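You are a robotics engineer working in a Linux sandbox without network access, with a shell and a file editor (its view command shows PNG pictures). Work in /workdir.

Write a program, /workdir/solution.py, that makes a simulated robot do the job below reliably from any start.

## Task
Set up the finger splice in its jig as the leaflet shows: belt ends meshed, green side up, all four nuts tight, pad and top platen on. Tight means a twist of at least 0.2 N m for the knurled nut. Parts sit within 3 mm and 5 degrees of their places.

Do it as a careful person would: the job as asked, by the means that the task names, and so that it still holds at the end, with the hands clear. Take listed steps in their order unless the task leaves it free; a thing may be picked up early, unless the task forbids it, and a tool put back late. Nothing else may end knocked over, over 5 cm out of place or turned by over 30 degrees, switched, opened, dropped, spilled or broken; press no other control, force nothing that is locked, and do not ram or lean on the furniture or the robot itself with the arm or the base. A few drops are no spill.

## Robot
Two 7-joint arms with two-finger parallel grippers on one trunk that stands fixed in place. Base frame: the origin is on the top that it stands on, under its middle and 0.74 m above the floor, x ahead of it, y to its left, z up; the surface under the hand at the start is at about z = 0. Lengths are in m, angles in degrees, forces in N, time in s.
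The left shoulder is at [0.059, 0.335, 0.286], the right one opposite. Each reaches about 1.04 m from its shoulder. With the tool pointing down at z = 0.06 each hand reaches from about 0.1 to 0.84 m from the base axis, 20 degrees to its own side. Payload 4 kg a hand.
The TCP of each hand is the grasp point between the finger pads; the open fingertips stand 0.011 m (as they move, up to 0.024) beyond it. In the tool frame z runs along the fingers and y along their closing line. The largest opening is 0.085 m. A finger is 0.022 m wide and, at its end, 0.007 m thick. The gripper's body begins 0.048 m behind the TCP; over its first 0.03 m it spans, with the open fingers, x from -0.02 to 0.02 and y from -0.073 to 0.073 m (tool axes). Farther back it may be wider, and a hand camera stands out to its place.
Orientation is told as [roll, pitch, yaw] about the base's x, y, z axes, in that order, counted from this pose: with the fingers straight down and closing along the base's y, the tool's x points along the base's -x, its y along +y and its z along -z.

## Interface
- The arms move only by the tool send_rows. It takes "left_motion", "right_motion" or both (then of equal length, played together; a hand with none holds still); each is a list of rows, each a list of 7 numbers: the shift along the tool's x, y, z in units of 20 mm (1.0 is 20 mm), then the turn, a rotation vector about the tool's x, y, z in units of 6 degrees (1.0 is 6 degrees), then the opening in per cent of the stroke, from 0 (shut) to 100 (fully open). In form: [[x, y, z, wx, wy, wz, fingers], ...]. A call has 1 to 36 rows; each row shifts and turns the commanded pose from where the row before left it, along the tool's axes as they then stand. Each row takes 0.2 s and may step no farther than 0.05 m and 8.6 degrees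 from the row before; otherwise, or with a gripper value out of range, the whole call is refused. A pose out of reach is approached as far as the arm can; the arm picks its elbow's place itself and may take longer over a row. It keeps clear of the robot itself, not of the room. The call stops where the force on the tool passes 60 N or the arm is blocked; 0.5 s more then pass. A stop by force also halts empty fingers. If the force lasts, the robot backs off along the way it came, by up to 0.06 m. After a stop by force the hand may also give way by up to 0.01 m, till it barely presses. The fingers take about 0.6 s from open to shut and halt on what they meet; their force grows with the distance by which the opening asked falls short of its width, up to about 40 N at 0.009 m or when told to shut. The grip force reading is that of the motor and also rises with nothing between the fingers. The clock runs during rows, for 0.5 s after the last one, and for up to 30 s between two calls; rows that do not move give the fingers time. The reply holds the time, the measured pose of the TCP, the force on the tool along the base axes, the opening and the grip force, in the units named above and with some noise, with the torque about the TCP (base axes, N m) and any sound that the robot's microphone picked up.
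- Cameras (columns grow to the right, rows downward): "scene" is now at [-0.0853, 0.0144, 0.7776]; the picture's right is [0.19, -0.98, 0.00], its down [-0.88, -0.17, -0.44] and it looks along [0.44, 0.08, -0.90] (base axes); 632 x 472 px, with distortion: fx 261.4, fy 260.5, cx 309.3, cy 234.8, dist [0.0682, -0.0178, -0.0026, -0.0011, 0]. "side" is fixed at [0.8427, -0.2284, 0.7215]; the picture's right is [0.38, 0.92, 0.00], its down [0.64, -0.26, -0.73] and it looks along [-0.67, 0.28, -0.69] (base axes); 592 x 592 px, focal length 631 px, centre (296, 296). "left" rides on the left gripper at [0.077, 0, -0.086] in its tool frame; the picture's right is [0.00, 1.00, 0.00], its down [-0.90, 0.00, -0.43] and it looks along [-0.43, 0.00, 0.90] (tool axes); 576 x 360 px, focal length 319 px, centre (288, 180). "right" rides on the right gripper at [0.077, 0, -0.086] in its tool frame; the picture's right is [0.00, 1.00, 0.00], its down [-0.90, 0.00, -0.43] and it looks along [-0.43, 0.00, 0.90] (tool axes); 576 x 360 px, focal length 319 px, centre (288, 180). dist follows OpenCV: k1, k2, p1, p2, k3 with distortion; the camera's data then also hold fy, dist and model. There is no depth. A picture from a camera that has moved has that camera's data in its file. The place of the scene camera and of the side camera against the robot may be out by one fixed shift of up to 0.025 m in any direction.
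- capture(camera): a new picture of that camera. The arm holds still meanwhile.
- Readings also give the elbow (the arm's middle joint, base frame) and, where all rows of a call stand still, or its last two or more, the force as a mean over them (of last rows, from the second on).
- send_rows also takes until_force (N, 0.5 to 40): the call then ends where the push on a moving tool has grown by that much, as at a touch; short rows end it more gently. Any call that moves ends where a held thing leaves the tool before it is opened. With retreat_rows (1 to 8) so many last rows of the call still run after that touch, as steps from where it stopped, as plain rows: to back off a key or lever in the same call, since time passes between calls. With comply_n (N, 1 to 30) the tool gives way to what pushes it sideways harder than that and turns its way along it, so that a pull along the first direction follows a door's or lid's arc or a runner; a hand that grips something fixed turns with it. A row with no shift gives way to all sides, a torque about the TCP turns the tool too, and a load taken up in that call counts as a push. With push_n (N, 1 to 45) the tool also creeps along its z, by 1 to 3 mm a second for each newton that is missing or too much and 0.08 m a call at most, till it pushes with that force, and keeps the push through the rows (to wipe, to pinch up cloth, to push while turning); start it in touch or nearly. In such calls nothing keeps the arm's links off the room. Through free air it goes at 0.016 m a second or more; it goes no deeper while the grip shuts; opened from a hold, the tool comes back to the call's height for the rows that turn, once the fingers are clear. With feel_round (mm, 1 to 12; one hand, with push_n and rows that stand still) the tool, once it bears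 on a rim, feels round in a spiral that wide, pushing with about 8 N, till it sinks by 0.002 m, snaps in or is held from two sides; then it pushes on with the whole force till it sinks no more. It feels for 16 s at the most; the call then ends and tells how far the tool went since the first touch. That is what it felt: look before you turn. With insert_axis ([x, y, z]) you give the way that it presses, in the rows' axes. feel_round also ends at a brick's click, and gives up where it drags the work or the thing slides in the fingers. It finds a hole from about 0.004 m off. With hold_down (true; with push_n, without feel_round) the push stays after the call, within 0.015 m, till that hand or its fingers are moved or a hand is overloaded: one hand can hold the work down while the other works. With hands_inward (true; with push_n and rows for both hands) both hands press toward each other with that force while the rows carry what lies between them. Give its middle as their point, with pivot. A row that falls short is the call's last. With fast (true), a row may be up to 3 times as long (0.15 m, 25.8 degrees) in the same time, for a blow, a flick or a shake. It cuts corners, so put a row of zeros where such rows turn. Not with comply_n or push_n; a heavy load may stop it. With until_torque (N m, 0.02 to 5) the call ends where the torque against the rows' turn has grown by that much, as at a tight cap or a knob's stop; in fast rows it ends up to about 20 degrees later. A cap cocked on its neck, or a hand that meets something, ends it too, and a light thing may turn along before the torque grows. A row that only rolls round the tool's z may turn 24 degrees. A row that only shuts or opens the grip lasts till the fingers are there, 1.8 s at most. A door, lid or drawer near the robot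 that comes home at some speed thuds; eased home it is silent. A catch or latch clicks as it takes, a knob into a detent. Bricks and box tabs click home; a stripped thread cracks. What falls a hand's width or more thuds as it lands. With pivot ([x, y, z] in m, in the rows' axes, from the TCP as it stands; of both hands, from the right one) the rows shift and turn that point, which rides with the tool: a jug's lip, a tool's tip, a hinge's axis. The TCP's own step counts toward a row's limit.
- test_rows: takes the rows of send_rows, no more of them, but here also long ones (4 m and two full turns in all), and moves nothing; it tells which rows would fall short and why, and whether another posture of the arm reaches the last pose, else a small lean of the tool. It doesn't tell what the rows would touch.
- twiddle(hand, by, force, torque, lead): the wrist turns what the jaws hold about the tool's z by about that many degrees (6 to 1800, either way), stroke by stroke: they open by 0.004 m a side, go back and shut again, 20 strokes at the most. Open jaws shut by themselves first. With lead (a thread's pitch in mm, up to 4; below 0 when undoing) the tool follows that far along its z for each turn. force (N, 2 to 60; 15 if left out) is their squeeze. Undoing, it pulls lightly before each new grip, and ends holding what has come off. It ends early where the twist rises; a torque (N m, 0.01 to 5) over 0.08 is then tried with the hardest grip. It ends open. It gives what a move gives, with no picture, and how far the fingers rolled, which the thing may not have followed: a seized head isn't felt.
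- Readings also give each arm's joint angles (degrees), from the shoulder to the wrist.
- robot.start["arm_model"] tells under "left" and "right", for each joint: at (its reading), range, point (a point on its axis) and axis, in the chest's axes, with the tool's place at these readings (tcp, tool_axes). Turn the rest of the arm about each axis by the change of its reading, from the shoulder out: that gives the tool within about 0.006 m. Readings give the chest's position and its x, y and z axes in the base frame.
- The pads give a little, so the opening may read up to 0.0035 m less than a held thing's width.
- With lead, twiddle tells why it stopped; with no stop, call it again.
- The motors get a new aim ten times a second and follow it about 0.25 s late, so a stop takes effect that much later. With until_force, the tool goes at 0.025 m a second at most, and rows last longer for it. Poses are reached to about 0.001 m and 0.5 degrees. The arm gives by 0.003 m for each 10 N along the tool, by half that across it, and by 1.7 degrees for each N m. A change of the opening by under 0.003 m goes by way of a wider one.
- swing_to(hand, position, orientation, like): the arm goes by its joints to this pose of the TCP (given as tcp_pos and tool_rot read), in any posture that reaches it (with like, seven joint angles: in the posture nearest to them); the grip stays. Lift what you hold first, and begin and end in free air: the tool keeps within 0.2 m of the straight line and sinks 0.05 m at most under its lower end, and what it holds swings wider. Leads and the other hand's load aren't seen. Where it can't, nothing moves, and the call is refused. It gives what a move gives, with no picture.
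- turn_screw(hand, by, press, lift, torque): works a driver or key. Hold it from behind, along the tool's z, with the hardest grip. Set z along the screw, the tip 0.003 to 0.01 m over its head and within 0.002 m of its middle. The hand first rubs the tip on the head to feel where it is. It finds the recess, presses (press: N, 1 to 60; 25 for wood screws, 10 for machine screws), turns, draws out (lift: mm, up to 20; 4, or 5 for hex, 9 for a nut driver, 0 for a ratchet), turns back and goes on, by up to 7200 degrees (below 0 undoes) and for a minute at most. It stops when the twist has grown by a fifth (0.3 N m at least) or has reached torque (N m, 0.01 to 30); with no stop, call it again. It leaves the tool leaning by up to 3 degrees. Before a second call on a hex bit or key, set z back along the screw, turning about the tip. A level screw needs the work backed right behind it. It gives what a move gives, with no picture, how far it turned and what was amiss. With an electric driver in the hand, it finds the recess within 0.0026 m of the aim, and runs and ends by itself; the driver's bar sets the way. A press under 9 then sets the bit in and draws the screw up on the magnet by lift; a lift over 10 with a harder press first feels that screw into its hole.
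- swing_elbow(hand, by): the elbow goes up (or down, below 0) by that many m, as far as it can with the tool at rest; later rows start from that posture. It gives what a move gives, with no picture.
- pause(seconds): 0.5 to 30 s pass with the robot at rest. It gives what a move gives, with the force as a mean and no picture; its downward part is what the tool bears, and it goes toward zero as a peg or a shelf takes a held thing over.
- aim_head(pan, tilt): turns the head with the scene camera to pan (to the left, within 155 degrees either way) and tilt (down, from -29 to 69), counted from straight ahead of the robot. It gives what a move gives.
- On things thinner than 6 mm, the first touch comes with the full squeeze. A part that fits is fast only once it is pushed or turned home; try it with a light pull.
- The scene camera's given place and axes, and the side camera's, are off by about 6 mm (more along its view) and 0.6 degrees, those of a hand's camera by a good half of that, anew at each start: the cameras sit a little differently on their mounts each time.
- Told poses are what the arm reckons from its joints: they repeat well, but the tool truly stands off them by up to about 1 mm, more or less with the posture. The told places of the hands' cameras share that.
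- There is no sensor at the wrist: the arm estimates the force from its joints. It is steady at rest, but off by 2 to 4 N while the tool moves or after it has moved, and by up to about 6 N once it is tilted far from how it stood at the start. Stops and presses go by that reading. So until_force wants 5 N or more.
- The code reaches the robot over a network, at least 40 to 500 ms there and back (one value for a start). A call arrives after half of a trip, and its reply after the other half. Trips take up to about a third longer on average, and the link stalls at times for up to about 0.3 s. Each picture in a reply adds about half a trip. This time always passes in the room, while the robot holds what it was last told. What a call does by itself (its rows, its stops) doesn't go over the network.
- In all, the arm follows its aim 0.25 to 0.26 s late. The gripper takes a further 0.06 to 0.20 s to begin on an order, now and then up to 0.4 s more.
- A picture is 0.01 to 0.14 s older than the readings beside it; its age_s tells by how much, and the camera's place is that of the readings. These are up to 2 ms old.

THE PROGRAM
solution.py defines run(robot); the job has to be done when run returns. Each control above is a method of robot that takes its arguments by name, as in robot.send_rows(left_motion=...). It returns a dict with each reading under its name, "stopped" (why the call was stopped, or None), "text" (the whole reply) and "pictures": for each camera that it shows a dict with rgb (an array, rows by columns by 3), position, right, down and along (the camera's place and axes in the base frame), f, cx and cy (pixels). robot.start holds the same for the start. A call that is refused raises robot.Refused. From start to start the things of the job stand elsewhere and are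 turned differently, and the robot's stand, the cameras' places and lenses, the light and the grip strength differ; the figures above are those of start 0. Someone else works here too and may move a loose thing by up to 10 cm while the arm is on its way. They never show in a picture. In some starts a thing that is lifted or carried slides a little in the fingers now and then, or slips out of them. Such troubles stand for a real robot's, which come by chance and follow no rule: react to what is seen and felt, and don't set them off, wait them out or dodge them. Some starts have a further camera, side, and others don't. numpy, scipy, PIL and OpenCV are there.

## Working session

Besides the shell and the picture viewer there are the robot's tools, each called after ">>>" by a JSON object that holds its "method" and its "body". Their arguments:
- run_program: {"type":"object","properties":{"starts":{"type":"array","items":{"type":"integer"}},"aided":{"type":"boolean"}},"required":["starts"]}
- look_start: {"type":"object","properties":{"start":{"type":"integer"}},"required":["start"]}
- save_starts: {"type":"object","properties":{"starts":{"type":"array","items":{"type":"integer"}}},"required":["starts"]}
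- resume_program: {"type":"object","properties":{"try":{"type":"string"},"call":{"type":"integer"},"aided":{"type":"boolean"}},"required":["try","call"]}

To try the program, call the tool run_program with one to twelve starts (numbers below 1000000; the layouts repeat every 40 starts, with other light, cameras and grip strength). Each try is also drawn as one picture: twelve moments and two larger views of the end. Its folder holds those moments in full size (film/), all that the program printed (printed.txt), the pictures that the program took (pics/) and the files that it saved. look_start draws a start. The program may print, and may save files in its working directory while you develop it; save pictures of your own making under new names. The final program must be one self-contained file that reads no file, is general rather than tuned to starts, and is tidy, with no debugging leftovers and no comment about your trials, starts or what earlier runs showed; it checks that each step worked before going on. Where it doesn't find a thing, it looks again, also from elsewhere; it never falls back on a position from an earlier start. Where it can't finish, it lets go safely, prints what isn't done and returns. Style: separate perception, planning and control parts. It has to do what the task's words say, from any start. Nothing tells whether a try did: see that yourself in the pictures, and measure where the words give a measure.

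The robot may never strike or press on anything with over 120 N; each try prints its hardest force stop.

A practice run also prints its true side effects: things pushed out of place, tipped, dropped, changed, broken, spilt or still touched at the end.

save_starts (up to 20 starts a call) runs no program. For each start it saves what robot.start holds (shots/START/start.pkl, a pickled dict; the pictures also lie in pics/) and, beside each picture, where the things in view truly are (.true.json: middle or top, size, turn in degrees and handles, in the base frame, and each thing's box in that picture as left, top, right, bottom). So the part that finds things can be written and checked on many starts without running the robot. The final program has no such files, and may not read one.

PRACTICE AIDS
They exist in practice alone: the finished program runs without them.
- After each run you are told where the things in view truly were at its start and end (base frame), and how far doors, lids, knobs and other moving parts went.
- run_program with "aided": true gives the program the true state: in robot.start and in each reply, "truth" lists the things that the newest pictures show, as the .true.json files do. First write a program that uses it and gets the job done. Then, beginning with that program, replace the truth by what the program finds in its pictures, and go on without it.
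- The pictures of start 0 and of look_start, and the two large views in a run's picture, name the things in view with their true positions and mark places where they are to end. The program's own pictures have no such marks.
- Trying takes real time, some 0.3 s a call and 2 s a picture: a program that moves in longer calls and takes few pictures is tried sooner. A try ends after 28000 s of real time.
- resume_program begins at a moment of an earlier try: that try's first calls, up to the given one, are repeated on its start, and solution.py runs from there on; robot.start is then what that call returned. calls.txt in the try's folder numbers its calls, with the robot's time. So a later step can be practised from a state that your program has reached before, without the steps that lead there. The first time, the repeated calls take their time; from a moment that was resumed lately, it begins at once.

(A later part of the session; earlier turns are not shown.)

```bash
cd /workdir/dev; cat src/5_control.py src/6_job.py
```

```text
# ======================================================================================================
# Control
# ======================================================================================================

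ROWS_PER_CALL = 36
PARKED_JOINTS = [-65, 19, 0, 79, 0, 82, 0]


class Trouble(Exception):
    """A step did not work."""


class GivingUp(Exception):
    """A step did not work, though it was tried in all the ways there are."""


class Arm:
    """One arm with its gripper and its camera. Each move starts from the measured pose."""

    def __init__(self, robot, side):
        self.robot, self.side = robot, side
        start = robot.start
        self.chain = Chain(start['arm_model'][side], pose(start['chest position'], np.transpose(start['chest axes'])))
        self.read(start)
        self.mount = inverse(self.tool) @ told_camera(start['pictures'][side])
        self.jaws = FULL_OPENING    # the opening asked
        self.grip = None            # how it holds a part
        self.least_width = 0.0      # under which the part is gone
        self.parked = False
        self.tint = None

    def read(self, reply):
        angles = reply[f'{self.side}_tool_rot']
        axes = Rotation.from_euler('xyz', angles, degrees=True).as_matrix() @ POINTING_DOWN
        self.tool = pose(reply[f'{self.side}_tcp_pos'], axes)
        self.joints = np.radians(reply[f'{self.side}_joint angles'])
        self.width = reply[f'{self.side}_width']
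        return reply

    @property
    def body(self):
        hand = gripper(self.width)
        return hand + self.grip.load if self.grip else hand

    @property
    def load_pose(self):
        return self.tool @ inverse(self.grip.hold)

    def look(self):
        picture = self.robot.capture(camera=self.side)['pictures'][self.side]
        return View(picture, self.tool @ self.mount, self.tint, fingers(self.width).grown(2 * MM).at(self.tool))

    def rows(self, path, opening):
        steps = [inverse(here) @ there for here, there in zip([self.tool] + path, path)]
        percent = float(np.clip(100 * opening / FULL_OPENING, 0, 100))
        return [[*map(float, step[:3, 3] / (20 * MM)), *map(float, turn_vector(step[:3, :3]) / (6 * DEG)), percent]
                for step in steps]

    def can_go(self, path, opening):
        """Whether the robot itself finds the path in reach and clear of its own body."""
        sparse = path[::-1][::1 + len(path) // ROWS_PER_CALL][::-1]
        try:
            reply = self.robot.test_rows(**{f'{self.side}_motion': self.rows(sparse, opening)})
        except self.robot.Refused:
            return False
        return 'fall short' not in reply['text']

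    def send(self, path, **options):
        """Runs a path; gives why it was stopped, or None."""
        self.parked = False
        rows = self.rows(path, self.jaws)
        for first in range(0, len(rows), ROWS_PER_CALL):
            motion = {f'{self.side}_motion': rows[first:first + ROWS_PER_CALL]}
            stopped = self.read(self.robot.send_rows(**motion, **options))['stopped']
            if self.grip and (self.width < self.least_width or 'left the tool' in (stopped or '')):
                name, self.grip = self.grip.kind.name, None
                raise Trouble(f'the {name} slipped out of the {self.side} hand')
            if stopped:
                return stopped
        return None

    def go(self, *legs):
        for leg in legs:
            stopped = self.send(leg + leg[-1:])
            distance, angle = gap(self.tool, leg[-1])
            if stopped or distance > 12 * MM or angle > 4 * DEG:
                raise Trouble(f'the {self.side} arm did not get where it was sent')

    def error(self, target):
        """How far the tool is from a pose, in units of what the arm can hold."""
        x, y, z = (target - self.tool)[:3, 3]
        return max(np.hypot(x, y) / (0.45 * MM), abs(z) / (0.8 * MM), gap(self.tool, target)[1] / (0.5 * DEG))

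    def settle(self, target, tolerance=1.0):
        """Goes a short way to a pose, and takes out what is left of the error."""
        for _ in range(3):
            if self.error(target) < tolerance:
                return
            self.go(line(self.tool, target, 20 * MM))

    def feel(self, target, force, step=5 * MM):
        """Goes toward a pose until it touches something; tells whether it did."""
        return bool(self.send(line(self.tool, target, step) + [target], until_force=force))

    def rise(self, height):
        self.go(line(self.tool, shifted(self.tool, UP * height)))

    def set_jaws(self, opening):
        self.grip = None
        if abs(opening - self.jaws) > 0.5 * MM:
            self.jaws = opening
            self.send([self.tool] * 3)

    def shut(self, grip):
        """Shuts the jaws on a part; tells whether they hold something of its width."""
        kind = grip.kind
        self.set_jaws(0.0 if kind.squeeze == 1 else grip.placing.width - kind.squeeze * 9 * MM)
        least = kind.height if grip.span else kind.width
        if least - 4 * MM < self.width < max(grip.width, kind.width) + 2 * MM:
            self.grip = grip
            self.least_width = max(min(self.width, least) - 3.5 * MM, (min(self.width, least) + self.jaws) / 2)
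        return self.grip is not None

    def release(self):
        width = max(self.width, self.grip.width) if self.grip else self.width
        self.set_jaws(min(width + 2 * RELEASE_PLAY + 1 * MM, FULL_OPENING))

    def raise_elbow(self):
        """Brings the elbow back to the top of its circle, from where the arm turns farthest both ways."""
        if abs(self.joints[[2, 4]]).max() > 25 * DEG:
            with contextlib.suppress(self.robot.Refused):
                self.read(self.robot.swing_elbow(hand=self.side, by=0.3))

    def swing_to_parked(self):
        angles = Rotation.from_matrix(self.chain.parked[:3, :3] @ POINTING_DOWN).as_euler('xyz', degrees=True)
        self.read(self.robot.swing_to(hand=self.side, position=self.chain.parked[:3, 3].tolist(),
                                      orientation=angles.tolist(), like=PARKED_JOINTS))

    def twiddle(self, angle, torque):
        """Turns a nut clockwise by up to angle. Gives the torque at which it stopped, 0 if it did not."""
        text = self.read(self.robot.twiddle(hand=self.side, by=float(angle / DEG), force=15, torque=torque,
                                            lead=PITCH / MM))['text']
        self.jaws = self.width
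        slipped = re.search(r'at about ([\d.]+) N m', text)
        if slipped:
            return float(slipped.group(1))
        return torque if 'rose to the torque asked for' in text else 0.0
# ======================================================================================================
# The job
# ======================================================================================================

TIGHT_TORQUE, ASKED_TORQUE, SNUG_TORQUE = 0.26, 0.34, 0.08
SNUG_GAP = 0.8 * MM                 # left under a bar's first nut, so that the bar stays level for the second
NUDGES = np.array([(0, 0), (0, 0), (0, 0.5), (0, -0.5), (0.6, 0), (-0.6, 0), (0, 1), (0, -1)]) * MM
TRIES_PER_SEAT = 15
# Where to look for a part that is hidden: distance and direction from the shoulder, outward in degrees.
LOOKOUTS = ((0.23, 30), (0.23, -50), (0.23, 110), (0.48, 0), (0.48, -50), (0.48, 110), (0.64, -25), (0.64, 25))


class Job:
    def __init__(self, robot):
        self.robot = robot
        self.arms = [Arm(robot, side) for side in ('left', 'right')]
        self.world = World()
        self.planner = Planner(self.world, self.arms)
        self.scene_shift = np.zeros(3)

    def do(self):
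        """Takes the leaflet's steps in their order, and goes on after a mishap."""
        self.get_bearings()
        tries, mishap = collections.Counter(), False
        while seat := self.world.next_seat():
            tries[seat] += 1
            if tries[seat] > TRIES_PER_SEAT:
                raise GivingUp(f'the {seat.kind.name} could not be put in its place')
            try:
                if mishap:
                    self.recover(seat)
                    mishap = False
                self.work_on(seat)
            except Trouble as trouble:
                print(f'Trying again: {trouble}.')
                mishap = True
        self.park_all()

    def work_on(self, seat):
        if not seat.filled:
            self.bring(seat)
        if seat.filled:
            if seat.kind is NUT:
                self.run_down(seat)
            seat.done, self.world.mislaid = True, None

    def undone(self):
        seats = self.world.seats
        loose = [seat for seat in seats if seat.kind is NUT and not (seat.done and self.world.mate(seat).done)]
        return ([f'{seat.kind.name} not in place' for seat in seats if not seat.filled]
                + ['nut not tight' for seat in loose if seat.filled])

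    # -------------------------------------------------------------------------------- moving about

    def move(self, arm, tool):
        """Takes an arm to a pose in free air, the other one parked; tells whether there was a way."""
        legs = self.planner.space(arm).route(tool)
        if legs is None or not self.make_way(arm).can_go(sum(legs, []), arm.jaws):
            return False
        arm.go(*legs)
        return True

    def make_way(self, arm):
        for other in self.arms:
            if other is not arm:
                self.park(other)
        return arm

    def park(self, arm):
        if arm.parked:
            return
        arm.raise_elbow()
        legs = self.planner.space(arm).route(arm.chain.parked)
        if legs and arm.can_go(sum(legs, []), arm.jaws):
            arm.go(*legs)
        else:
            self.climb(arm)
        if not gap(arm.tool, arm.chain.parked)[0] < 0.02 or abs(arm.joints[[2, 4]]).max() > 75 * DEG:
            arm.swing_to_parked()
        arm.parked = True

    def park_all(self):
        for arm in self.arms:
            self.park(arm)

    @staticmethod
    def climb(arm):
        """Lifts the hand over the leaflet's height, drawing it in where it is far out."""
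        arm.go(line(arm.tool, arm.chain.raised(arm.tool, 0.37)))

    # -------------------------------------------------------------------------------- finding things

    def scene_view(self, picture=None):
        picture = picture or self.robot.capture(camera='scene')['pictures']['scene']
        return View(picture, shifted(told_camera(picture), self.scene_shift))

    def get_bearings(self):
        """Finds the jig and the leaflet, measures both hand cameras against the jig, and notes the parts."""
        world = self.world
        for arm in self.arms:
            self.climb(arm)
        self.park_all()
        for aim in (None, (0, 62), (35, 55), (-35, 55)):
            if aim:
                self.robot.aim_head(pan=aim[0], tilt=aim[1])
            view = self.scene_view()
            world.jig = find_jig(view, (0.45, 0), 0.55)
            if world.jig is not None:
                world.leaflet = find_leaflet(view, world.jig)
            if world.leaflet is not None:
                break
        if world.jig is None:
            raise Trouble('the jig was not found')
        seen_jig, seen_leaflet = world.jig, world.leaflet
        for arm in sorted(self.arms, key=lambda arm: -norm(arm.chain.shoulder - world.jig[:3, 3])):
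            self.measure_camera(arm)
            self.scene_shift = (world.jig - seen_jig)[:3, 3]
            if seen_leaflet is not None:
                world.leaflet = shifted(seen_leaflet, self.scene_shift)
        if world.jig is seen_jig:
            raise Trouble('neither hand camera made out the jig')
        world.note(self.scene_view(view.picture), world.jig[:3, 3], 0.6)

    def measure_camera(self, arm):
        """Looks at the jig with the hand turned in several ways, which shows how its camera really sits."""
        world, told_mount, sightings = self.world, arm.mount, []
        spots = apply(world.jig, [(u * MM, 0, 0) for u in (0, 30, -30, 60, -60, 90, -90)])
        spot = min(spots, key=lambda spot: arm.chain.strain(pose(spot + 0.1 * UP, POINTING_DOWN)))
        for twist, height in ((0, 0.17), (100, 0.1), (0, 0.1), (-100, 0.1), (50, 0.13), (-50, 0.13), (150, 0.13)):
            if len(sightings) < 4 and self.move(arm, arm.chain.upright(spot + UP * height, twist * DEG)):
                view = arm.look()
                arm.tint = view.tint if arm.tint is None else arm.tint
                rough = world.jig if sightings else find_jig(view, world.jig[:3, 3], 0.06)
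                fit = rough is not None and fit_jig(view, nearest_like(2, rough, world.jig), reach=12)
                if fit and fit.share > 0.8:
                    sightings.append((arm.tool, inverse(view.camera) @ fit.pose))
                    arm.mount, world.jig = calibrate(told_mount, sightings)

    def look_around(self, arm, half):
        """Notes the parts that a hand's camera sees around the spot it points at."""
        view = arm.look()
        self.world.note(view, view.aim, half)
        return view

    def look_over_jig(self):
        """Looks at the whole jig from its two long sides; yields after each look."""
        for side in SIGNS:
            tool = self.world.jig @ level_pose(0, 19 * MM * side, 0.13, side * 90 * DEG) @ pose(axes=POINTING_DOWN)
            for arm in sorted(self.arms, key=lambda arm: arm.parked):
                if self.move(arm, tool):
                    yield self.look_around(arm, 0.25)
                    break

    def lookouts(self):
        """Looks for parts from ever more places; yields after each look."""
        for arm in self.arms:
            if not arm.parked and self.move(arm, arm.chain.upright(arm.tool[:3, 3] * (1, 1, 0) + 0.25 * UP, 0)):
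                yield self.look_around(arm, 0.3)
        if self.world.mislaid:
            yield from self.look_over_jig()
        self.park_all()
        yield self.world.note(self.scene_view(), self.world.jig[:3, 3], 0.7)
        for arm in self.arms:
            yield self.look_around(arm, 0.42)
        for (reach, azimuth), arm in itertools.product(LOOKOUTS, self.arms):
            angle = azimuth * DEG * np.sign(arm.chain.shoulder[1])
            spot = apply(level_pose(*arm.chain.shoulder[:2], 0, angle), (reach, 0, 0.33))
            if self.move(arm, arm.chain.upright(spot, 0)):
                yield self.look_around(arm, 0.42)

    def jig_in(self, view, part_solid):
        """The jig's pose as this very view shows it, for comparison with a part in the same view."""
        world = self.world
        fit = fit_jig(view, world.jig, (world.seated() + part_solid).grown(2 * MM), reach=5)
        return fit.pose if fit.good and gap(fit.pose, world.jig)[0] < 5 * MM else world.jig

    # -------------------------------------------------------------------------------- taking a part

    def plan_for(self, seat, arms, parts):
        """The best plan to bring one of these parts nearer to the seat that the robot confirms, or None."""
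< truncated lines 328-359 >
...M, 35 * DEG))) < 1:
                self.grasp(plan)
                return plan
        raise Trouble(f'no {seat.kind.name} stayed where it was seen')

    def grasp(self, plan):
        arm, part, grip, world = plan.arm, plan.part, plan.grip, self.world
        tool = part.pose @ grip.hold
        self.planner.failures.append(tool)
        arm.jaws = grip.opening
        arm.go(*plan.approach)
        arm.settle(above(part.pose) @ grip.hold, 3)
        doubt = 6 * MM * part.askew
        if arm.feel(shifted(tool, (2 * MM + doubt) * UP), 9) and arm.tool[2, 3] > tool[2, 3] + 3 * MM + doubt:
            raise Trouble(f'the fingers met something on their way to the {part.kind.name}')
        world.parts.remove(part)
        seen = world.exact(arm.look(), part, world.loose_solid(exact=True))
        if not seen and (part.askew or part.kind.tip):
            seen = part             # it is seen at a flat angle from here, which often tells nothing
        if not seen or max(np.divide(gap(seen.pose, part.pose), (6 * MM + doubt, 15 * DEG))) > 1:
            raise Trouble(f'the {part.kind.name} is not between the fingers')
        if part.askew:
            tool = shifted(tool, (seen.pose - part.pose)[:3, 3] * (1, 1, 0))
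            arm.settle(shifted(tool, UP * (arm.tool - tool)[2, 3]), 2)
            if arm.feel(shifted(tool, -4 * MM * UP), 7, 2 * MM):
                arm.rise(2.5 * MM)
        else:
            arm.settle(seen.pose @ grip.hold, 1.3)
        if grip.drags:
            self.drag(plan)
        else:
            self.pick_up(arm, grip)
        self.planner.failures.pop()

    def drag(self, plan):
        """Presses the shut fingers on the part under them, and slides it to the plan's goal."""
        arm = plan.arm
        arm.feel(shifted(arm.tool, -4 * MM * UP), 7, 2 * MM)
        arm.send(line(arm.tool, shifted(arm.tool, (plan.goal - plan.part.pose)[:3, 3]), 3 * MM), push_n=10)
        self.world.parts.append(Part(plan.part.kind, plan.goal, 10 * MM))
        arm.rise(CARRY_HEIGHT)

    def pick_up(self, arm, grip):
        """Shuts the fingers on the part between them, and lifts it."""
        if not arm.shut(grip):
            raise Trouble(f'the fingers did not hold the {grip.kind.name}')
        lifted = above(arm.load_pose) @ grip.hold
        if arm.feel(shifted(arm.tool, 12 * MM * UP), 18):
            arm.release()
            raise Trouble(f'the {grip.kind.name} did not come free')
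        arm.go(line(arm.tool, lifted, 20 * MM))
        arm.grip = grip.placing
        self.check_grip(arm)

    @staticmethod
    def check_grip(arm):
        """Measures how the part sits in the fingers. Gives the view."""
        view = arm.look()
        fit = not arm.grip.span and fit_held(view, arm.grip.kind, arm.load_pose)
        if fit and fit.good:
            arm.grip = replace(arm.grip, hold=inverse(fit.pose) @ arm.tool)
        return view

    # -------------------------------------------------------------------------------- placing a part

    def carry(self, arm, goals):
        """Carries the held part to above one of the goals. Gives that goal, or None if there is no way."""
        for slack in (2 * MM, 8 * MM):
            way = self.planner.space(arm, slack).carry(arm.joints, arm.tool, arm.grip, goals)
            if way and arm.can_go(sum(way[1], []) + way[2], arm.jaws):
                arm.go(*way[1])
                return way[0]
            arm.raise_elbow()
        return None

    def put_down(self, arm, stops):
        """Leaves the held part at one of the stops on the bench or, with no way there, where it is."""
        stop = self.carry(arm, stops)
        if stop is not None:
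            self.check_grip(arm)
            arm.settle(above(stop) @ arm.grip.hold, 4)
        tool = shifted(arm.tool, -UP * arm.load_pose[2, 3])
        if not arm.feel(shifted(tool, 5 * MM * UP), 10):
            tips = apply(arm.tool, finger_reach(arm.width) * UP)
            arm.feel(shifted(arm.tool, -(tips[2] + 2 * MM) * UP), 7, 2 * MM)
        self.world.parts.append(Part(arm.grip.kind, levelled(arm.load_pose), (10 if arm.grip.span else 3) * MM))
        arm.release()
        arm.go(line(arm.tool, arm.tool @ pose(-25 * MM * UP), 10 * MM))
        arm.rise(CARRY_HEIGHT - 20 * MM)

    def line_up(self, arm, place):
        """Holds the part at a place over the jig, going by pictures that show both. Gives the jig's pose."""
        for _ in range(4):
            view = self.check_grip(arm)
            jig = self.jig_in(view, arm.grip.load.at(arm.tool))
            target = jig @ place @ arm.grip.hold
            error, height = arm.error(target), (arm.tool - target)[2, 3]
            if height > 5 * MM:
                arm.settle(shifted(target, UP * height), 3)
                if arm.feel(target, 10):
                    raise Trouble(f'the {arm.grip.kind.name} met something over the jig')
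                continue
            arm.settle(target)
            if error < 4:
                break
        return jig

    def put_in(self, arm, seat, goal):
        """Puts the held part in its seat, and lets go of it."""
        if self.carry(arm, [goal]) is None:
            self.planner.failures.append(shifted(arm.tool, UP * (seat.kind.stand - CARRY_HEIGHT)))
            raise Trouble(f'there is no way to carry the {seat.kind.name} to its place')
        place = inverse(self.world.jig) @ goal
        if seat.kind is NUT:
            place = self.wind_back(arm, place)
        for x, y in NUDGES:
            stages = [place @ pose((x, y, 0)) @ stage for stage in (*seat.way_in, pose())]
            jig = self.line_up(arm, shifted(stages[0], UP * (seat.entry + 3 * MM - place[2, 3])))
            waiting = arm.tool
            *way_in, seated = (jig @ stage @ arm.grip.hold for stage in stages)
            if self.start_nut(arm, seated) if seat.kind is NUT else self.lower(arm, way_in, seated):
                arm.release()
                return
            arm.rise((waiting - arm.tool)[2, 3])
        raise Trouble(f'the {seat.kind.name} did not go into its place')

    @staticmethod
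    def lower(arm, way_in, seated):
        """Takes the part along its way in, and down till it bears; tells whether that is in its seat."""
        if any(arm.feel(stage, 9, 2 * MM) for stage in way_in):
            return False
        if way_in:
            arm.settle(way_in[-1])
        pressed = shifted(seated, -2.5 * MM * UP)
        arm.send(line(arm.tool, seated, 2 * MM) + line(seated, pressed, 2 * MM) + [pressed], until_force=9)
        return arm.tool[2, 3] < seated[2, 3] + 2.2 * MM

    def sits(self, arm, seat):
        """Whether the hand's camera shows a part lying true in the seat."""
        world, view = self.world, arm.look()
        jig = self.jig_in(view, seat.kind.solid.at(world.jig @ seat.pose))
        cover = world.seated().grown(-0.5 * MM) + world.seated(seat.kind.colour).grown(2 * MM)
        return lies_true(view, seat, jig, cover)

    def bring(self, seat):
        """Takes a part to the seat, or to a stop on the way there."""
        plan = self.take(seat)
        arm = plan.arm
        if not plan.seated:
            if arm.grip:
                self.put_down(arm, [plan.goal])
            return
        self.put_in(arm, seat, plan.goal)
        if seat.kind is not NUT:
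            arm.rise(CARRY_HEIGHT - seat.pose[2, 3])
            if not self.sits(arm, seat):
                raise Trouble(f'the {seat.kind.name} does not lie true in its place')
        seat.filled = True

    # -------------------------------------------------------------------------------- after a mishap

    def recover(self, seat):
        """Frees the working arm, and looks at what has become of the part."""
        world, at_jig = self.world, False
        world.mislaid = seat.kind
        for arm in self.arms:
            if arm.parked:
                continue
            at_jig = not arm.grip and world.over_jig(arm.tool, 60 * MM)
            self.free(arm, seat)
            if at_jig and not seat.filled:
                seat.filled = self.nut_on(arm, seat) is not None if seat.kind is NUT else self.sits(arm, seat)
            if not seat.filled:
                self.look_around(arm, 0.25)
        if not seat.filled and (at_jig or world.missing(seat.kind)):
            for _ in self.look_over_jig():
                if not world.missing(seat.kind):
                    break

    def free(self, arm, seat):
        """Lifts the hand clear, and lays what it still holds on a free spot of the bench."""
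        if not arm.grip:
            arm.release()
        lift = CARRY_HEIGHT + 30 * MM - arm.tool[2, 3]
        if lift > 0 and arm.feel(shifted(arm.tool, lift * UP), 20):
            arm.release()
            arm.rise(lift)
        if arm.grip:
            self.put_down(arm, self.planner.free_stops(seat, self.scene_view()))

    # -------------------------------------------------------------------------------- the nuts

    def wind_back(self, arm, place):
        """Turns the held nut anticlockwise over its stud, to gain room for its first turn. Gives its place."""
        stud = self.world.jig @ place
        space = self.planner.space(arm)
        arm.raise_elbow()
        for twist in (150, 170, 120, 90):
            angle = twist * DEG - arm.chain.twist(arm.tool)
            back = orbit(arm.tool, stud, angle)
            path = back + orbit(back[-1], stud, -FIRST_TURN)
            if space.trail(arm.joints, path, arm.body, space.solid) is not None and arm.can_go(path, arm.jaws):
                arm.go(back)
                return place @ level_pose(0, 0, 0, angle)
        raise Trouble('the wrist has no room to start the nut')

    def start_nut(self, arm, seated):
        """Sets the nut on its stud and gives it a first turn. Tells whether the thread then holds it."""
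        touching = shifted(seated, UP * (THREAD_START - BAR_TOP))
        arm.feel(shifted(touching, -3.5 * MM * UP), 6, 1 * MM)
        if arm.tool[2, 3] > touching[2, 3] + 1.3 * MM:
            return False
        stud = seated @ inverse(arm.grip.hold)
        pressing = shifted(arm.tool, -1 * MM * UP)
        arm.send([pressing] + orbit(pressing, stud, -FIRST_TURN, PITCH))
        low = arm.tool[2, 3]
        arm.feel(shifted(arm.tool, 6 * MM * UP), 11, 1.5 * MM)
        if arm.tool[2, 3] < low + 2 * MM:
            return True
        arm.rise(4 * MM)
        arm.go(orbit(arm.tool, stud, FIRST_TURN))
        return False

    def nut_on(self, arm, seat):
        """The pose of the nut on a stud, as the hand's camera shows it, and the gap under it; or None."""
        view = arm.look()
        stud = self.jig_in(view, NUT.solid.at(self.world.jig @ seat.pose)) @ seat.pose
        fit = best_fit(view, NUT, shifted(stud, 2 * MM * UP), spread_of(0.15, 0.15, 3, 0.1, 0.1, 1),
                       [pose(), pose(3 * MM * UP)], reach=10)
        return (fit.pose, (inverse(stud) @ fit.pose)[2, 3]) if fit.good else None

    def straddle(self, seat):
        """Puts open fingers round the nut on a stud. Gives the arm, the nut's pose and the gap under it."""
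        stud = self.world.jig @ seat.pose
        lift = UP * (NUT.tip_height + finger_reach(NUT.width))
        for arm in self.arms:
            if not arm.parked and norm((arm.tool - stud)[:2, 3]) < 5 * MM:
                break
        else:
            arm = self.reach_over(above(stud)[:3, 3] + lift)
        for _ in range(2):
            seen = self.nut_on(arm, seat)
            if seen is None:
                seat.filled = seat.done = False
                raise Trouble('there is no nut on the stud')
            target = pose(seen[0][:3, 3] + lift, turn(UP * (yaw_of(arm.tool) + np.pi)) @ POINTING_DOWN)
            height = arm.tool[2, 3] - target[2, 3]
            if height < 5 * MM:
                break
            arm.settle(shifted(target, UP * height), 3)
            arm.set_jaws(NUT.width + 13 * MM)
            if arm.feel(target, 9):
                raise Trouble('the fingers met something on their way to the nut')
        arm.settle(target, 1.3)
        return arm, *seen

    def reach_over(self, point):
        """Takes whichever arm can to this point over the jig, with the hand upright."""
        for arm in self.arms:
            if not arm.parked and arm.tool[2, 3] < point[2] - 5 * MM:
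                arm.rise(point[2] - arm.tool[2, 3])
        for arm in sorted(self.arms, key=lambda arm: arm.chain.strain(pose(point, POINTING_DOWN)) + 0.6 * arm.parked):
            for twist in (np.clip(arm.chain.twist(arm.tool), -1, 1), 0, 1.5, -1.5):
                if self.move(arm, arm.chain.upright(point, twist)):
                    return arm
        raise Trouble('no arm reaches the stud')

    def run_down(self, seat):
        """Runs a started nut down. When both nuts of its bar are on, tightens them by turns."""
        mate = self.world.mate(seat)
        for nut in (seat, mate, seat) if mate.filled else (seat,):
            arm = self.screw_down(nut, tight=mate.filled)
        arm.rise(CARRY_HEIGHT - BAR_TOP)

    def screw_down(self, seat, tight):
        """Turns a nut till it is tight, or else till it is nearly down. Gives the arm that did it."""
        before = np.inf
        for _ in range(6):
            arm, nut, space_below = self.straddle(seat)
            if not tight and space_below < SNUG_GAP + 0.5 * MM:
                return arm
            if space_below > max(before - 0.5 * MM, 2.5 * MM):
                self.start_again(arm, seat, nut)
                before = np.inf
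                continue
            turns = 5 if tight else min(space_below - SNUG_GAP, 2.9 * MM) / PITCH
            torque = arm.twiddle(turns * 2 * np.pi, ASKED_TORQUE if tight else SNUG_TORQUE)
            if tight and torque >= TIGHT_TORQUE and self.straddle(seat)[2] < 2.5 * MM:
                return arm
            if not tight and torque:
                return arm
            before = space_below
        raise Trouble('the nut did not come tight')

    def start_again(self, arm, seat, nut):
        """Lifts a nut that does not follow the thread off its stud, and starts it anew."""
        seat.filled = seat.done = False
        self.pick_up(arm, Grip(NUT, inverse(nut) @ arm.tool))
        self.put_in(arm, seat, self.world.jig @ seat.pose)
        seat.filled = True

    def let_go(self):
        """Leaves the bench safely after giving up."""
        for arm in self.arms:
            with contextlib.suppress(Trouble, self.robot.Refused):
                if not arm.parked:
                    self.free(arm, self.world.next_seat())
                    self.park(arm)


def run(robot):
    job = Job(robot)
    try:
        job.do()
        print('The splice is set up.')
    except (Trouble, GivingUp, robot.Refused) as reason:
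        job.let_go()
        print(f'Stopped, as {reason}. Not done: {", ".join(job.undone()) or "parking the arms"}.')
```

```bash
cd /workdir/dev; sed -n 178,216p src/6_job.py; cat src/4_planning.py
```

```text
    def plan_for(self, seat, arms, parts):
        """The best plan to bring one of these parts nearer to the seat that the robot confirms, or None."""
        def plans():
            yield from itertools.islice(self.planner.direct_plans(arms, parts, seat), 12)
            yield from itertools.islice(self.planner.fetch_plans(arms, parts, seat, self.scene_view()), 20)
            yield from itertools.islice(self.planner.drag_plans(arms, parts), 8)

        if not parts:
            return None
        for arm in arms:
            if not arm.parked:
                arm.raise_elbow()
        return next((plan for plan in plans() if self.make_way(plan.arm).can_go(plan.path, plan.grip.opening)), None)

    def choose(self, seat, lookouts):
        """A plan for the seat. Goes on looking for parts as long as there is none."""
        for _ in itertools.chain([None], lookouts):
            plan = self.plan_for(seat, self.arms, self.world.next_parts(seat.kind))
            if plan:
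                return plan
        raise GivingUp(f'no {seat.kind.name} was found in reach')

    def take(self, seat):
        """Goes to a part for the seat, makes sure of where it lies, and lifts it."""
        lookouts, plan = self.lookouts(), None
        for _ in range(10):
            sought = plan or self.choose(seat, lookouts)
            arm = sought.arm
            arm.jaws = sought.grip.opening
            arm.go(*sought.approach)
            plan = self.plan_for(seat, [arm], self.world.check(arm.look(), sought.part))
            if not plan:
                self.planner.failures.append(sought.part.pose @ sought.grip.hold)
            elif max(np.divide(gap(arm.tool, plan.approach[-1][-1]), (40 * MM, 35 * DEG))) < 1:
                self.grasp(plan)
                return plan
        raise Trouble(f'no {seat.kind.name} stayed where it was seen')

# ======================================================================================================
# Planning
# ======================================================================================================

CARRY_HEIGHT = 70 * MM              # of a part's foot; clears all that lies on the bench or in the jig
RELEASE_PLAY = 4 * MM


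class Chain:
    """An arm's joints, and the way in which they follow a path of the tool."""

    def __init__(self, model, chest):
        self.zero, self.limits = np.radians(model['at']), np.radians(model['range'])
        self.points = apply(chest, model['point'])
        axes = np.array(model['axis']) @ chest[:3, :3].T
        self.axes = axes / norm(axes, axis=1)[:, None]
        self.tool = chest @ pose(model['tcp'], np.transpose(model['tool_axes']))
        self.shoulder = np.append(self.points[0, :2], self.points[1, 2])
        self.column = Boxes.post(*self.shoulder[:2], 47 * MM, self.shoulder[2] + 50 * MM)
        aside = level_pose(*self.shoulder[:2], 0, np.sign(self.shoulder[1]) * 65 * DEG)
        self.parked = aside @ level_pose(0.45, 0, 0.33, np.pi) @ pose(axes=POINTING_DOWN)
        upper, lower = norm(np.diff(self.points[[1, 3, 5]], axis=0), axis=1)
        bends = np.array([self.limits[3, 1] - 1 * DEG, 14 * DEG])
        self.near, self.far = np.sqrt(upper ** 2 + lower ** 2 + 2 * upper * lower * np.cos(bends))

    def forward(self, joints):
        """The tool's pose, and each joint's point and axis."""
        spin, shift, points, axes = np.eye(3), np.zeros(3), [], []
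        for point, axis, angle in zip(self.points, self.axes, joints - self.zero):
            points.append(spin @ point + shift)
            axes.append(spin @ axis)
            spin = spin @ turn(axis * angle)
            shift = points[-1] - spin @ point
        return pose(shift, spin) @ self.tool, np.array(points), np.array(axes)

    def follow(self, joints, path):
        """The joint angles along a path, by the least joint motion; None if they leave their good range."""
        margins = np.array([4, 4, 55, 0.5, 55, 3, 6]) * DEG
        low = np.minimum(self.limits[:, 0] + margins, joints - 0.2 * DEG)
        high = np.maximum(self.limits[:, 1] - margins, joints + 0.2 * DEG)
        trail = []
        for target in path:
            for _ in range(2):
                tool, points, axes = self.forward(joints)
                error = np.append(target[:3, 3] - tool[:3, 3], turn_vector(target[:3, :3] @ tool[:3, :3].T))
                rates = np.hstack([np.cross(axes, tool[:3, 3] - points), axes])
                step = rates @ np.linalg.solve(rates.T @ rates + 1e-6 * np.eye(6), error)
                joints = joints + step
            if abs(step).max() > 0.1 or (joints < low).any() or (joints > high).any():
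                return None
            trail.append(joints)
        return trail

    def links(self, joints):
        shoulder, elbow, wrist = self.forward(joints)[1][[1, 3, 5]]
        return Boxes.rod(shoulder, elbow, 0.048) + Boxes.rod(elbow, wrist, 0.045)

    def strain(self, *tools):
        """A cost that grows toward the ends of the arm's reach, and is infinite beyond them."""
        spans = [norm(apply(tool, WRIST) - self.shoulder) for tool in tools]
        spare = min(min(spans) - self.near, self.far - max(spans))
        return 0.8 * max(0.0, 1 - spare / 0.04) if spare > 0 else np.inf

    def raised(self, tool, height):
        """A tool pose lifted to a height, and drawn in as far as it must be to stay in reach."""
        tool = shifted(tool, UP * max(0.0, height - tool[2, 3]))
        *outward, rise = apply(tool, WRIST) - self.shoulder
        share = min(1.0, np.sqrt((self.far - 0.04) ** 2 - rise ** 2) / norm(outward))
        return shifted(tool, np.append(outward, 0) * (share - 1))

    def azimuth(self, tool):
        x, y, _ = apply(tool, WRIST) - self.shoulder
        return np.arctan2(y, x)

    def twist(self, tool):
        """How far the hand is turned from the middle of its range, where its camera is on the outside."""
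        return wrapped(yaw_of(tool) - self.azimuth(tool))

    def upright(self, point, twist):
        """The pose of the tool pointing down at a point, with that twist."""
        tool = pose(point, POINTING_DOWN)
        return pose(point, turn(UP * (twist - self.twist(tool))) @ POINTING_DOWN)


def sweep(start, end, centre, angle, bend):
    """Poses from start to end that turn by angle about the vertical.

    The wrist goes straight with bend 0, and on an arc round centre with bend 1.
    """
    ends = [complex(*(apply(frame, WRIST) - centre)[:2]) for frame in (start, end)]
    swing = np.angle(ends[1] / ends[0])
    lean = turn_vector(turn(-UP * angle) @ end[:3, :3] @ start[:3, :3].T)

    def at(k):
        arc = (abs(ends[0]) * (1 - k) + abs(ends[1]) * k) * np.exp(1j * (np.angle(ends[0]) + swing * k))
        wrist = (ends[0] * (1 - k) + ends[1] * k) * (1 - bend) + arc * bend
        axes = turn(UP * angle * k) @ turn(lean * k) @ start[:3, :3]
        x, y = (centre - axes @ WRIST)[:2] + (wrist.real, wrist.imag)
        return pose((x, y, start[2, 3] * (1 - k) + end[2, 3] * k), axes)

    speed = 6 * norm(np.diff([at(k)[:3, 3] for k in np.linspace(0, 1, 7)], axis=0), axis=1).max()
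    count = int(max(speed / (42 * MM), np.hypot(angle, norm(lean)) / (7.5 * DEG))) + 1
    return [at(k) for k in np.arange(1, count + 1) / count]


def orbit(tool, axis_frame, angle, pitch=0.0):
    """Poses that carry the tool round a frame's z axis by angle, rising by pitch for each turn."""
    count = int(abs(angle) / (8.2 * DEG)) + 1
    local = inverse(axis_frame) @ tool
    return [axis_frame @ level_pose(0, 0, pitch * a / (2 * np.pi), a) @ local
            for a in angle * np.arange(1, count + 1) / count]


def above(frame):
    """A part's pose, lifted to where it is carried."""
    return shifted(frame, UP * (max(CARRY_HEIGHT - frame[2, 3], 35 * MM) + 50 * MM * np.sin(slope_of(frame))))


@dataclass(eq=False)
class Grip:
    """A way to hold a part."""
    kind: Kind
    hold: np.ndarray                # the tool in the part's frame
    play: float = 0.0               # between each open jaw and the part
    cost: float = 0.0
    righted: 'Grip' = None          # how a part that has fallen is held as it is set down again
    span: float = None              # of the part between the open jaws, if that is not its width
    drags: bool = False             # whether the shut fingers only press on the part

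    @property
    def placing(self):
        return self.righted or self

    @property
    def width(self):
        return self.span or self.kind.width

    @property
    def opening(self):
        return self.width + 2 * self.play

    @cached_property
    def hand(self):
        """The hand on its way down and as it shuts, in the tool frame."""
        return gripper(self.opening) + fingers(self.width)

    @property
    def load(self):
        return self.kind.solid.at(inverse(self.hold))


def leaning_tool(lean):
    """The axes of the tool leaning about its closing line, away from its camera."""
    return turn((0, lean, 0)) @ POINTING_DOWN


@lru_cache
def grips_of(kind, lean, places):
    axes = leaning_tool(lean)
    corner = np.array([HALF_FINGER * (1 - lean / (45 * DEG)), 0, kind.tip_height])
    tool = pose(corner + axes @ (HALF_FINGER, 0, -finger_reach(kind.width)), axes)
    yaws = np.arange(0, 360, 180 if kind.symmetry else 15) * DEG
    return [Grip(kind, level_pose(place, 0, 0, yaw) @ tool, 7 * MM, 4 * lean + 0.25 * rank)
            for rank, place in enumerate(places) for yaw in yaws]


@lru_cache
def righting_grips(kind, righted):
    """Grips with which a toppled nut is taken, turned up from one way of resting to another, and set down."""
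    change = nut_at_rest(righted) @ inverse(nut_at_rest(kind))
    head = apply(nut_at_rest(kind), NUT_HEAD[1:].mean() * UP)
    reach = finger_reach(kind.width)
    corners = [(HALF_FINGER * s, 0, reach) for s in SIGNS]
    grips = []
    for lean, facing in itertools.product(np.arange(-40, 61, 10) * DEG, SIGNS):
        last_lean = lean - facing * (kind.tip - righted.tip)
        if -41 * DEG < last_lean < 61 * DEG:
            axes = np.diag([facing, facing, 1]) @ leaning_tool(lean)
            holds = [pose(head - axes @ (x * MM, 0, reach - depth * MM), axes)
                     for depth in range(8, -3, -1) for x in (0, 2, -2, 4, -4)]
            holds = [hold for hold in holds
                     if min(apply(frame, corners)[:, 2].min() for frame in (hold, change @ hold)) > 0.6 * MM]
            cost = abs(lean + last_lean - 25 * DEG) + 0.3 * (lean > last_lean) + 2 * righted.tip
            grips += [Grip(kind, spin @ hold, 7 * MM, cost, Grip(righted, change @ hold))
                      for hold in holds[:1] for spin in like_poses(kind, pose())]
    return grips


def upright_grips(part, grips):
    """These grips for a flat part that lies askew, with the hand upright: across its width or, if it stands
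    steeply, on its upper edge. It is set down with the hand leaning to the side, so that it falls on its back."""
    kind = part.kind
    level = inverse(part.pose) @ levelled(part.pose)
    roll = np.arctan2(*part.pose[2, 1:3])
    lean_over = turn((-np.clip(roll, -40 * DEG, 40 * DEG), 0, 0))
    lowest = apply(inverse(level), kind.rim)[:, 2].min()
    upright = []
    for grip in grips:
        corners = [(grip.hold[0, 3], s * kind.width / 2, z) for s in SIGNS for z in (0, kind.height)]
        _, y, z = apply(inverse(level), corners).T
        across = z.min() + 1 * MM, np.ptp(y)
        on_edge = z.max() - kind.tip_height - min(0.45 * kind.width, 14 * MM), kind.height
        for height, span in [across] * int(abs(roll) < 45 * DEG) + [on_edge] * int(abs(roll) > 35 * DEG):
            clearance = height - lowest + (span / 2 + 12 * MM) * abs(lean_over[2, 1])
            righted = Grip(kind, pose(clearance * UP, lean_over) @ grip.hold, span=span)
            upright.append(Grip(kind, level @ pose((0, y.mean(), height)) @ grip.hold, grip.play, grip.cost + 0.3,
                                righted, np.ptp(y)))
    return upright


def dragging_grips(part):
    """Ways to press the shut fingers on a flat part that lies on the bench."""
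    if part.blur or part.askew or part.kind in NUTS or part.pose[2, 3] > 3 * MM:
        return []
    top = (part.kind.solid.centre + part.kind.solid.half)[:, 2].max()
    return [Grip(part.kind, level_pose(0, 0, top + finger_reach(0), yaw * DEG) @ pose(axes=POINTING_DOWN),
                 span=1 * MM, drags=True) for yaw in range(0, 360, 45)]


def seating_grips(part):
    """The grips with which a part may go into the jig. A nut has to be held upright, to be turned."""
    kind = part.kind
    leans = [] if kind.tip or part.askew else [0] if kind is NUT else range(0, 41, 10)
    return [grip for lean in leans for grip in grips_of(kind, lean * DEG, kind.grip_places)]


def fetching_grips(part):
    """The grips with which a part may be moved on the bench."""
    kind = part.kind
    if kind.tip:
        return [grip for righted in NUTS if 0 <= kind.tip - righted.tip < 91 * DEG
                for grip in righting_grips(kind, righted)]
    places = kind.grip_places + kind.spare_places
    grips = [grip for lean in range(0, 61, 10) for grip in grips_of(kind, lean * DEG, places)]
    return grips + upright_grips(part, grips) if part.askew and kind is not NUT else grips


@dataclass(eq=False)
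class Plan:
    """How an arm takes a part to a goal."""
    arm: object
    part: Part
    grip: Grip
    goal: np.ndarray                # the part's pose there
    seated: bool                    # whether the goal is its seat, or a stop on the bench
    approach: list                  # legs, each a list of tool poses
    path: list                      # all tool poses of the plan


class Space:
    """The room in which one arm moves, while the other is parked."""

    def __init__(self, world, arm, other, slack):
        self.world, self.arm, self.chain = world, arm, arm.chain
        far_arm = other.chain
        self.leaflet = world.leaflet_solid.grown(4 * MM - slack)
        robot = (TRUNK + self.chain.column + far_arm.column + gripper(FULL_OPENING).at(far_arm.parked)
                 + Boxes.rod(far_arm.shoulder + 0.1 * UP, apply(far_arm.parked, WRIST), 0.05))
        upright = self.leaflet + robot.grown(4 * MM - slack)
        built = world.built.grown(-1 * MM - slack / 4) + BENCH.grown(-3 * MM)
        self.solid = upright + built
        self.wide = upright.grown(14 * MM) + built

    def trail(self, joints, path, body, solid):
        """The joint angles at the end of a path, or None if the arm cannot go it with that body."""
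        if body.at(*path).touch(solid):
            return None
        trail = self.chain.follow(joints, path)
        if trail is None or sum(map(self.chain.links, trail[::-3]), Boxes()).touch(self.leaflet):
            return None
        return trail[-1]

    def detours(self, start, end):
        """Yields the poses to pass between start and end: none, above them, or beside one of them."""
        yield []
        for height in (0.2, 0.36):
            yield [self.chain.raised(frame, height) for frame in (start, end) if frame[2, 3] < height]
        sides = [shifted(frame, (x, y, 0.05)) for frame in (start, end) for x, y in circle(0.16, 8)]
        sides.sort(key=lambda side: gap(start, side)[0] + gap(side, end)[0])
        yield from ([side] for side in sides if self.chain.strain(side) < 0.5)

    def routes(self, joints, start, end, body):
        """Yields legs from start to end, the plainest first, with the joint angles at their end."""
        chain = self.chain
        solid = self.solid if body.at(start, end).touch(self.wide) else self.wide
        for stops, bend, other_way in itertools.product(self.detours(start, end), (1, 0), (False, True)):
            legs = []
            for first, last in zip([start] + stops, stops + [end]):
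                angle = wrapped(yaw_of(last) - yaw_of(first))
                if abs(angle) > 20 * DEG:
                    angle = (chain.twist(last) - chain.twist(first)
                             + wrapped(chain.azimuth(last) - chain.azimuth(first)))
                    angle -= other_way * np.copysign(2 * np.pi, angle)
                legs.append(sweep(first, last, chain.shoulder, angle, bend))
            reached = self.trail(joints, sum(legs, []), body, solid)
            if reached is not None:
                yield legs, reached

    def route(self, end):
        """Legs that take the arm, with what it holds, to a tool pose; None if there are none."""
        return next(self.routes(self.arm.joints, self.arm.tool, end, self.arm.body), (None,))[0]

    def dip_cost(self, hand, tool, hover):
        """What it costs to lower the hand from hover to tool; infinite if it does not fit there."""
        cost = self.chain.strain(tool, hover)
        if np.isinf(cost):
            return cost
        hand = hand.at(tool, hover)
        if hand.touch(self.wide):
            cost += np.inf if hand.touch(self.solid) else 0.7
        return cost + 0.05 * self.chain.twist(tool) ** 2

    def grasp(self, part, grip):
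        """The cost of taking a part with a grip, and the grip, narrower where that is needed."""
        tool, hover = part.pose @ grip.hold, above(part.pose) @ grip.hold
        cost = self.dip_cost(grip.hand, tool, hover)
        if np.isinf(cost):
            return cost, grip
        distance, angle = gap(self.arm.tool, hover)
        cost += distance + 0.03 * angle + 0.3 * (part.blur > 0) + 0.3 * self.arm.parked
        if part.blur:
            return cost + grip.cost, grip
        others = self.world.loose_solid(but=part, exact=True).grown(1 * MM)
        options = [(np.inf if option.hand.at(tool).touch(others) else
                    option.cost + 4 * self.world.clutter(part, tool, option.opening), option)
                   for option in (grip, replace(grip, play=2.5 * MM, cost=grip.cost + 0.5))]
        extra, grip = min(options, key=lambda option: option[0])
        return cost + extra, grip

    def placing_cost(self, grip, goal):
        return self.dip_cost(replace(grip, play=RELEASE_PLAY).hand, goal @ grip.hold, above(goal) @ grip.hold)

    def carry(self, joints, start, grip, goals):
        """Goal, legs and way down for a part held at the tool pose start; None if there is no way."""
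        body = gripper(grip.width) + grip.load
        costs = [self.placing_cost(grip, goal) + np.dot(gap(start, goal @ grip.hold), (1, 0.1)) for goal in goals]
        for goal in [goals[k] for k in np.argsort(costs)[:3] if np.isfinite(costs[k])]:
            hover = above(goal) @ grip.hold
            down = line(hover, goal @ grip.hold)
            for legs, reached in itertools.islice(self.routes(joints, start, hover, body), 2):
                if self.chain.follow(reached, down + line(down[-1], hover)):
                    return goal, legs, down
        return None


class Planner:
    """Chooses arm, grip and route."""

    def __init__(self, world, arms):
        self.world, self.arms = world, arms
        self.failures = []          # tool poses at which a grasp went wrong

    def space(self, arm, slack=0.0):
        """The arm's room. What was planned with none has some slack left when it comes to be done."""
        return Space(self.world, arm, next(other for other in self.arms if other is not arm), slack)

    def choices(self, arms, parts, grips, goals):
        """The cheapest ways to take one of the parts, as (space, part, grip)."""
        choices = []
        for space, part in itertools.product(map(self.space, arms), parts):
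            for grip in grips(part):
                cost, grip = space.grasp(part, grip)
                if np.isfinite(cost):
                    cost += min(space.placing_cost(grip.placing, goal) for goal in goals[::1 + len(goals) // 12])
                    cost += 2 * sum(max(np.divide(gap(part.pose @ grip.hold, failure), (6 * MM, 20 * DEG))) < 1
                                    for failure in self.failures)
                    choices.append((cost, space, part, grip))
        choices.sort(key=lambda choice: choice[0])
        return [choice[1:] for choice in choices[:30] if np.isfinite(choice[0])]

    def plans(self, arms, parts, grips, goals, seated):
        """Yields plans that take one of the parts to one of the goals, the best first."""
        for space, part, grip in self.choices(arms, parts, grips, goals) if goals else ():
            arm, hover = space.arm, above(part.pose) @ grip.hold
            dip = line(hover, part.pose @ grip.hold) + line(part.pose @ grip.hold, hover)
            body = gripper(max(grip.opening, arm.width))
            for legs, joints in itertools.islice(space.routes(arm.joints, arm.tool, hover, body), 2):
                lifted = arm.chain.follow(joints, dip)
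                carry = lifted and space.carry(lifted[-1], hover, grip.placing, goals)
                if carry:
                    goal, onward, down = carry
                    yield Plan(arm, part, grip, goal, seated, legs, sum(legs + [dip] + onward + [down], []))
                    break

    def seat_poses(self, seat):
        return like_poses(seat.kind, self.world.jig @ seat.pose)

    def direct_plans(self, arms, parts, seat):
        """Plans that take a part straight to its seat."""
        return self.plans(arms, parts, seating_grips, self.seat_poses(seat), True)

    def fetch_plans(self, arms, parts, seat, view):
        """Plans that move a part to a stop on the bench, from where it can be taken to its seat."""
        return self.plans(arms, parts, fetching_grips, self.free_stops(seat, view), False)

    def drag_plans(self, arms, parts):
        """Plans that drag a part out of a corner in which there is no room for the fingers."""
        for part in filter(dragging_grips, parts):
            others = self.world.fixtures + self.world.loose_solid(but=part)
            solid = part.kind.solid
            goals = [shifted(part.pose, (x, y, 0)) for x, y in circle(35 * MM, 16)]
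            goals = [goal for goal in goals
                     if not solid.grown(-2 * MM).at(*line(part.pose, goal, 8 * MM)).touch(others)]
            for room in (22 * MM, 12 * MM):
                roomy = [goal for goal in goals if not solid.grown(room).at(goal).touch(others)]
                yield from self.plans(arms, [part], dragging_grips, roomy, False)

    def free_stops(self, seat, view):
        """Poses on bare bench, near the jig, from which an upright hand takes a part to this seat with ease."""
        kind, world = seat.kind, self.world
        taken = world.fixtures + world.loose_solid()
        reach = abs(kind.outline).max(0) + (15 * MM, 27 * MM)
        room = Boxes((0, 0, 0.02), np.eye(3), (*reach, 0.02))
        floor = np.array([(x, y, 0) for x in np.linspace(-1, 1, 15) * reach[0]
                          for y in np.linspace(-1, 1, 7) * reach[1]])
        upright = grips_of(kind, 0, kind.grip_places)[:2]
        served = [(space, grip) for space in map(self.space, self.arms) for grip in upright
                  if any(np.isfinite(space.placing_cost(grip, goal)) for goal in self.seat_poses(seat))]
        places = apply(world.jig, [(x, y, 0) for x, y in itertools.product(np.arange(-.45, .46, .03), repeat=2)])
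        stops, used = [], []
        for place in sorted(places[places[:, 0] > 0.12], key=lambda place: norm(place - world.jig[:3, 3])):
            if len(used) < 6 and all(norm(place - other) > 0.1 for other in used):
                frames = like_poses(kind, level_pose(*place, yaw_of(world.jig)))
                if kind.symmetry:
                    frames = [frames[0] @ level_pose(0, 0, 0, yaw * DEG) for yaw in range(0, 360, 30)]
                frames = [frame for frame in frames if not room.at(frame).touch(taken)
                          and bare_bench(view, apply(frame, floor), taken).all()]
                if any(space.placing_cost(grip, frame) < 0.5 for space, grip in served for frame in frames):
                    used.append(place)
                    stops += frames
        return stops
```

```bash
cd /workdir/dev; ls ../runs | tail -30; cat lg.sh; cat build.sh; cat views.py
```

```text
013_start2
013_start4
013_start5
013_start7
013_start8
013_start9
014_start1
014_start10
014_start12
014_start13
014_start2
014_start21
014_start25
014_start7
015_start13
016_start21
017_start1
018_start2
019_start25
020_start12
021_start10
021_start14
021_start16
021_start17
021_start2
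021_start22
021_start24
021_start28
021_start3
021_start6
#!/bin/bash
# lg.sh RUN [from to] : short log
awk -v a=${2:-0} -v b=${3:-99999} '$1>=a && $1<=b' /workdir/runs/$1/log.txt | grep -v 'note =\|feel = F\|fit_jig\|fit_held\|recover$\|^ *[0-9]* *[0-9]* *plan_for = none' | sed 's/legs.*//; s/  */ /g; s/array//' | cut -c1-${4:-140}
#!/bin/bash
# build.sh [final | inject N]
cd /workdir/dev/src
python3 - "$1" "$2" <<'P'
import glob,sys
parts=[open(f).read().rstrip('\n') for f in sorted(glob.glob('[1-6]_*.py'))]
s='\n\n\n'.join(parts)+'\n'
if sys.argv[1]!='final':
    d=open('9_debug.py').read()
    if sys.argv[1]=='inject': d=d.replace("globals().get('INJECT', 0)",sys.argv[2])
    s+=d
open('/workdir/solution.py','w').write(s); compile(s,'solution.py','exec'); print(len(s.splitlines()),'lines')
P
"""Views of a recorded try, with the current sources."""
from lib import *
import replay, os
_C={}
def ctx(run):
    if run not in _C:
        rec=replay.load(run); f=f'/workdir/runs/{run}/ctx.pkl'
        if not os.path.exists(f):
            n=int([l for l in open(f'/workdir/runs/{run}/log.txt') if 'get_bearings' in l][0].split()[0])
            G,job,R=replay.state(run,n)
            pickle.dump(dict(mount={a.side:a.mount for a in job.arms},tint={a.side:a.tint for a in job.arms},jig=job.world.jig,leaflet=job.world.leaflet,shift=job.scene_shift),open(f,'wb'))
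        _C[run]=dict(pickle.load(open(f,'rb')),rec=rec)
    return _C[run]
def reading(run,n,side):
    rec=ctx(run)['rec']; r=next(rec[i][2] for i in range(n,-1,-1) if isinstance(rec[i][2],dict) and f'{side}_tcp_pos' in rec[i][2])
    return pose(r[f'{side}_tcp_pos'],Rotation.from_euler('xyz',r[f'{side}_tool_rot'],degrees=True).as_matrix()@POINTING_DOWN),r[f'{side}_width']
def view_of(run,n):
    c=ctx(run); _,k,r=c['rec'][n]; side=k['camera']; p=replay.with_rgb(r)['pictures'][side]
    if side=='scene': return View(p,shifted(told_camera(p),c['shift']))
    tool,w=reading(run,n,side)
    return View(p,tool@c['mount'][side],c['tint'][side],fingers(w).grown(2*MM).at(tool))
def world_of(run,filled):
    c=ctx(run); w=World(); w.jig,w.leaflet=c['jig'],c['leaflet']
    for s in w.seats[:filled]: s.filled=s.done=True
    w.mislaid=w.seats[filled].kind
    return w
def show6(T):
    r=Rotation.from_matrix(T[:3,:3]).as_euler('xyz',degrees=True); return np.r_[T[:3,3]*1000,r].round(1)
def sheet(ims,cols,out='/tmp/a.png'):
    while len(ims)%cols: ims.append(ims[0]*0)
    cv2.imwrite(out,np.vstack([np.hstack(ims[i:i+cols]) for i in range(0,len(ims),cols)]))
```

```bash
cd /workdir/dev; grep -n -i 'trouble' ../runs/021_start3/log.txt | cut -c1-160 | head -60; ./lg.sh 021_start3 195 260 150
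```

```text
195 365 plan_for = right FETCH [246.2 243.5 19.1 -12.6 25.1 -74.5] lean 10 play 0.007 at [27. 0. 24.] 
200 384 plan_for = right FETCH [246.2 244. 20.8 -12. 28.4 -74.7] lean 31 play 0.007 at [-19. -5. 12.] 
202 387 exact = None
204 387 plan_for = right FETCH [245.6 242.2 17.3 -11.6 23.9 -74.6] lean 27 play 0.007 at [-19. -5. 13.] 
207 405 exact = (([-0. , -0.2, 0.9, -0.2, 0.5, 0.2]), 0)
209 409 shut = True 0.0381
217 424 feel = True [-0.3 -0.2 11.9]
220 428 work_on ===== belt end real 609
225 436 plan_for = left FETCH [167.3 371.6 14. -0. -0. -90.2] lean 30 play 0.007 at [-66. 0. 25.] 
230 447 plan_for = left FETCH [167.8 370.5 14. -0. 0. -90. ] lean 30 play 0.007 at [-66. 0. 25.] 
231 450 ** Trying again: the left arm did not get where it was sent.
234 452 work_on ===== belt end real 637
240 478 plan_for = right FETCH [168.3 370.4 14. -0. -0. -90. ] lean 30 play 0.007 at [-54. 0. 25.] 
250 502 plan_for = left FETCH [167.3 370. 14. -0. -0. -90.2] lean 40 play 0.007 at [-27. 0. 24.] 
258 522 plan_for = right FETCH [168.1 370.4 14. -0. 0. -90. ] lean 30 play 0.007 at [-54. 0. 25.] 
```

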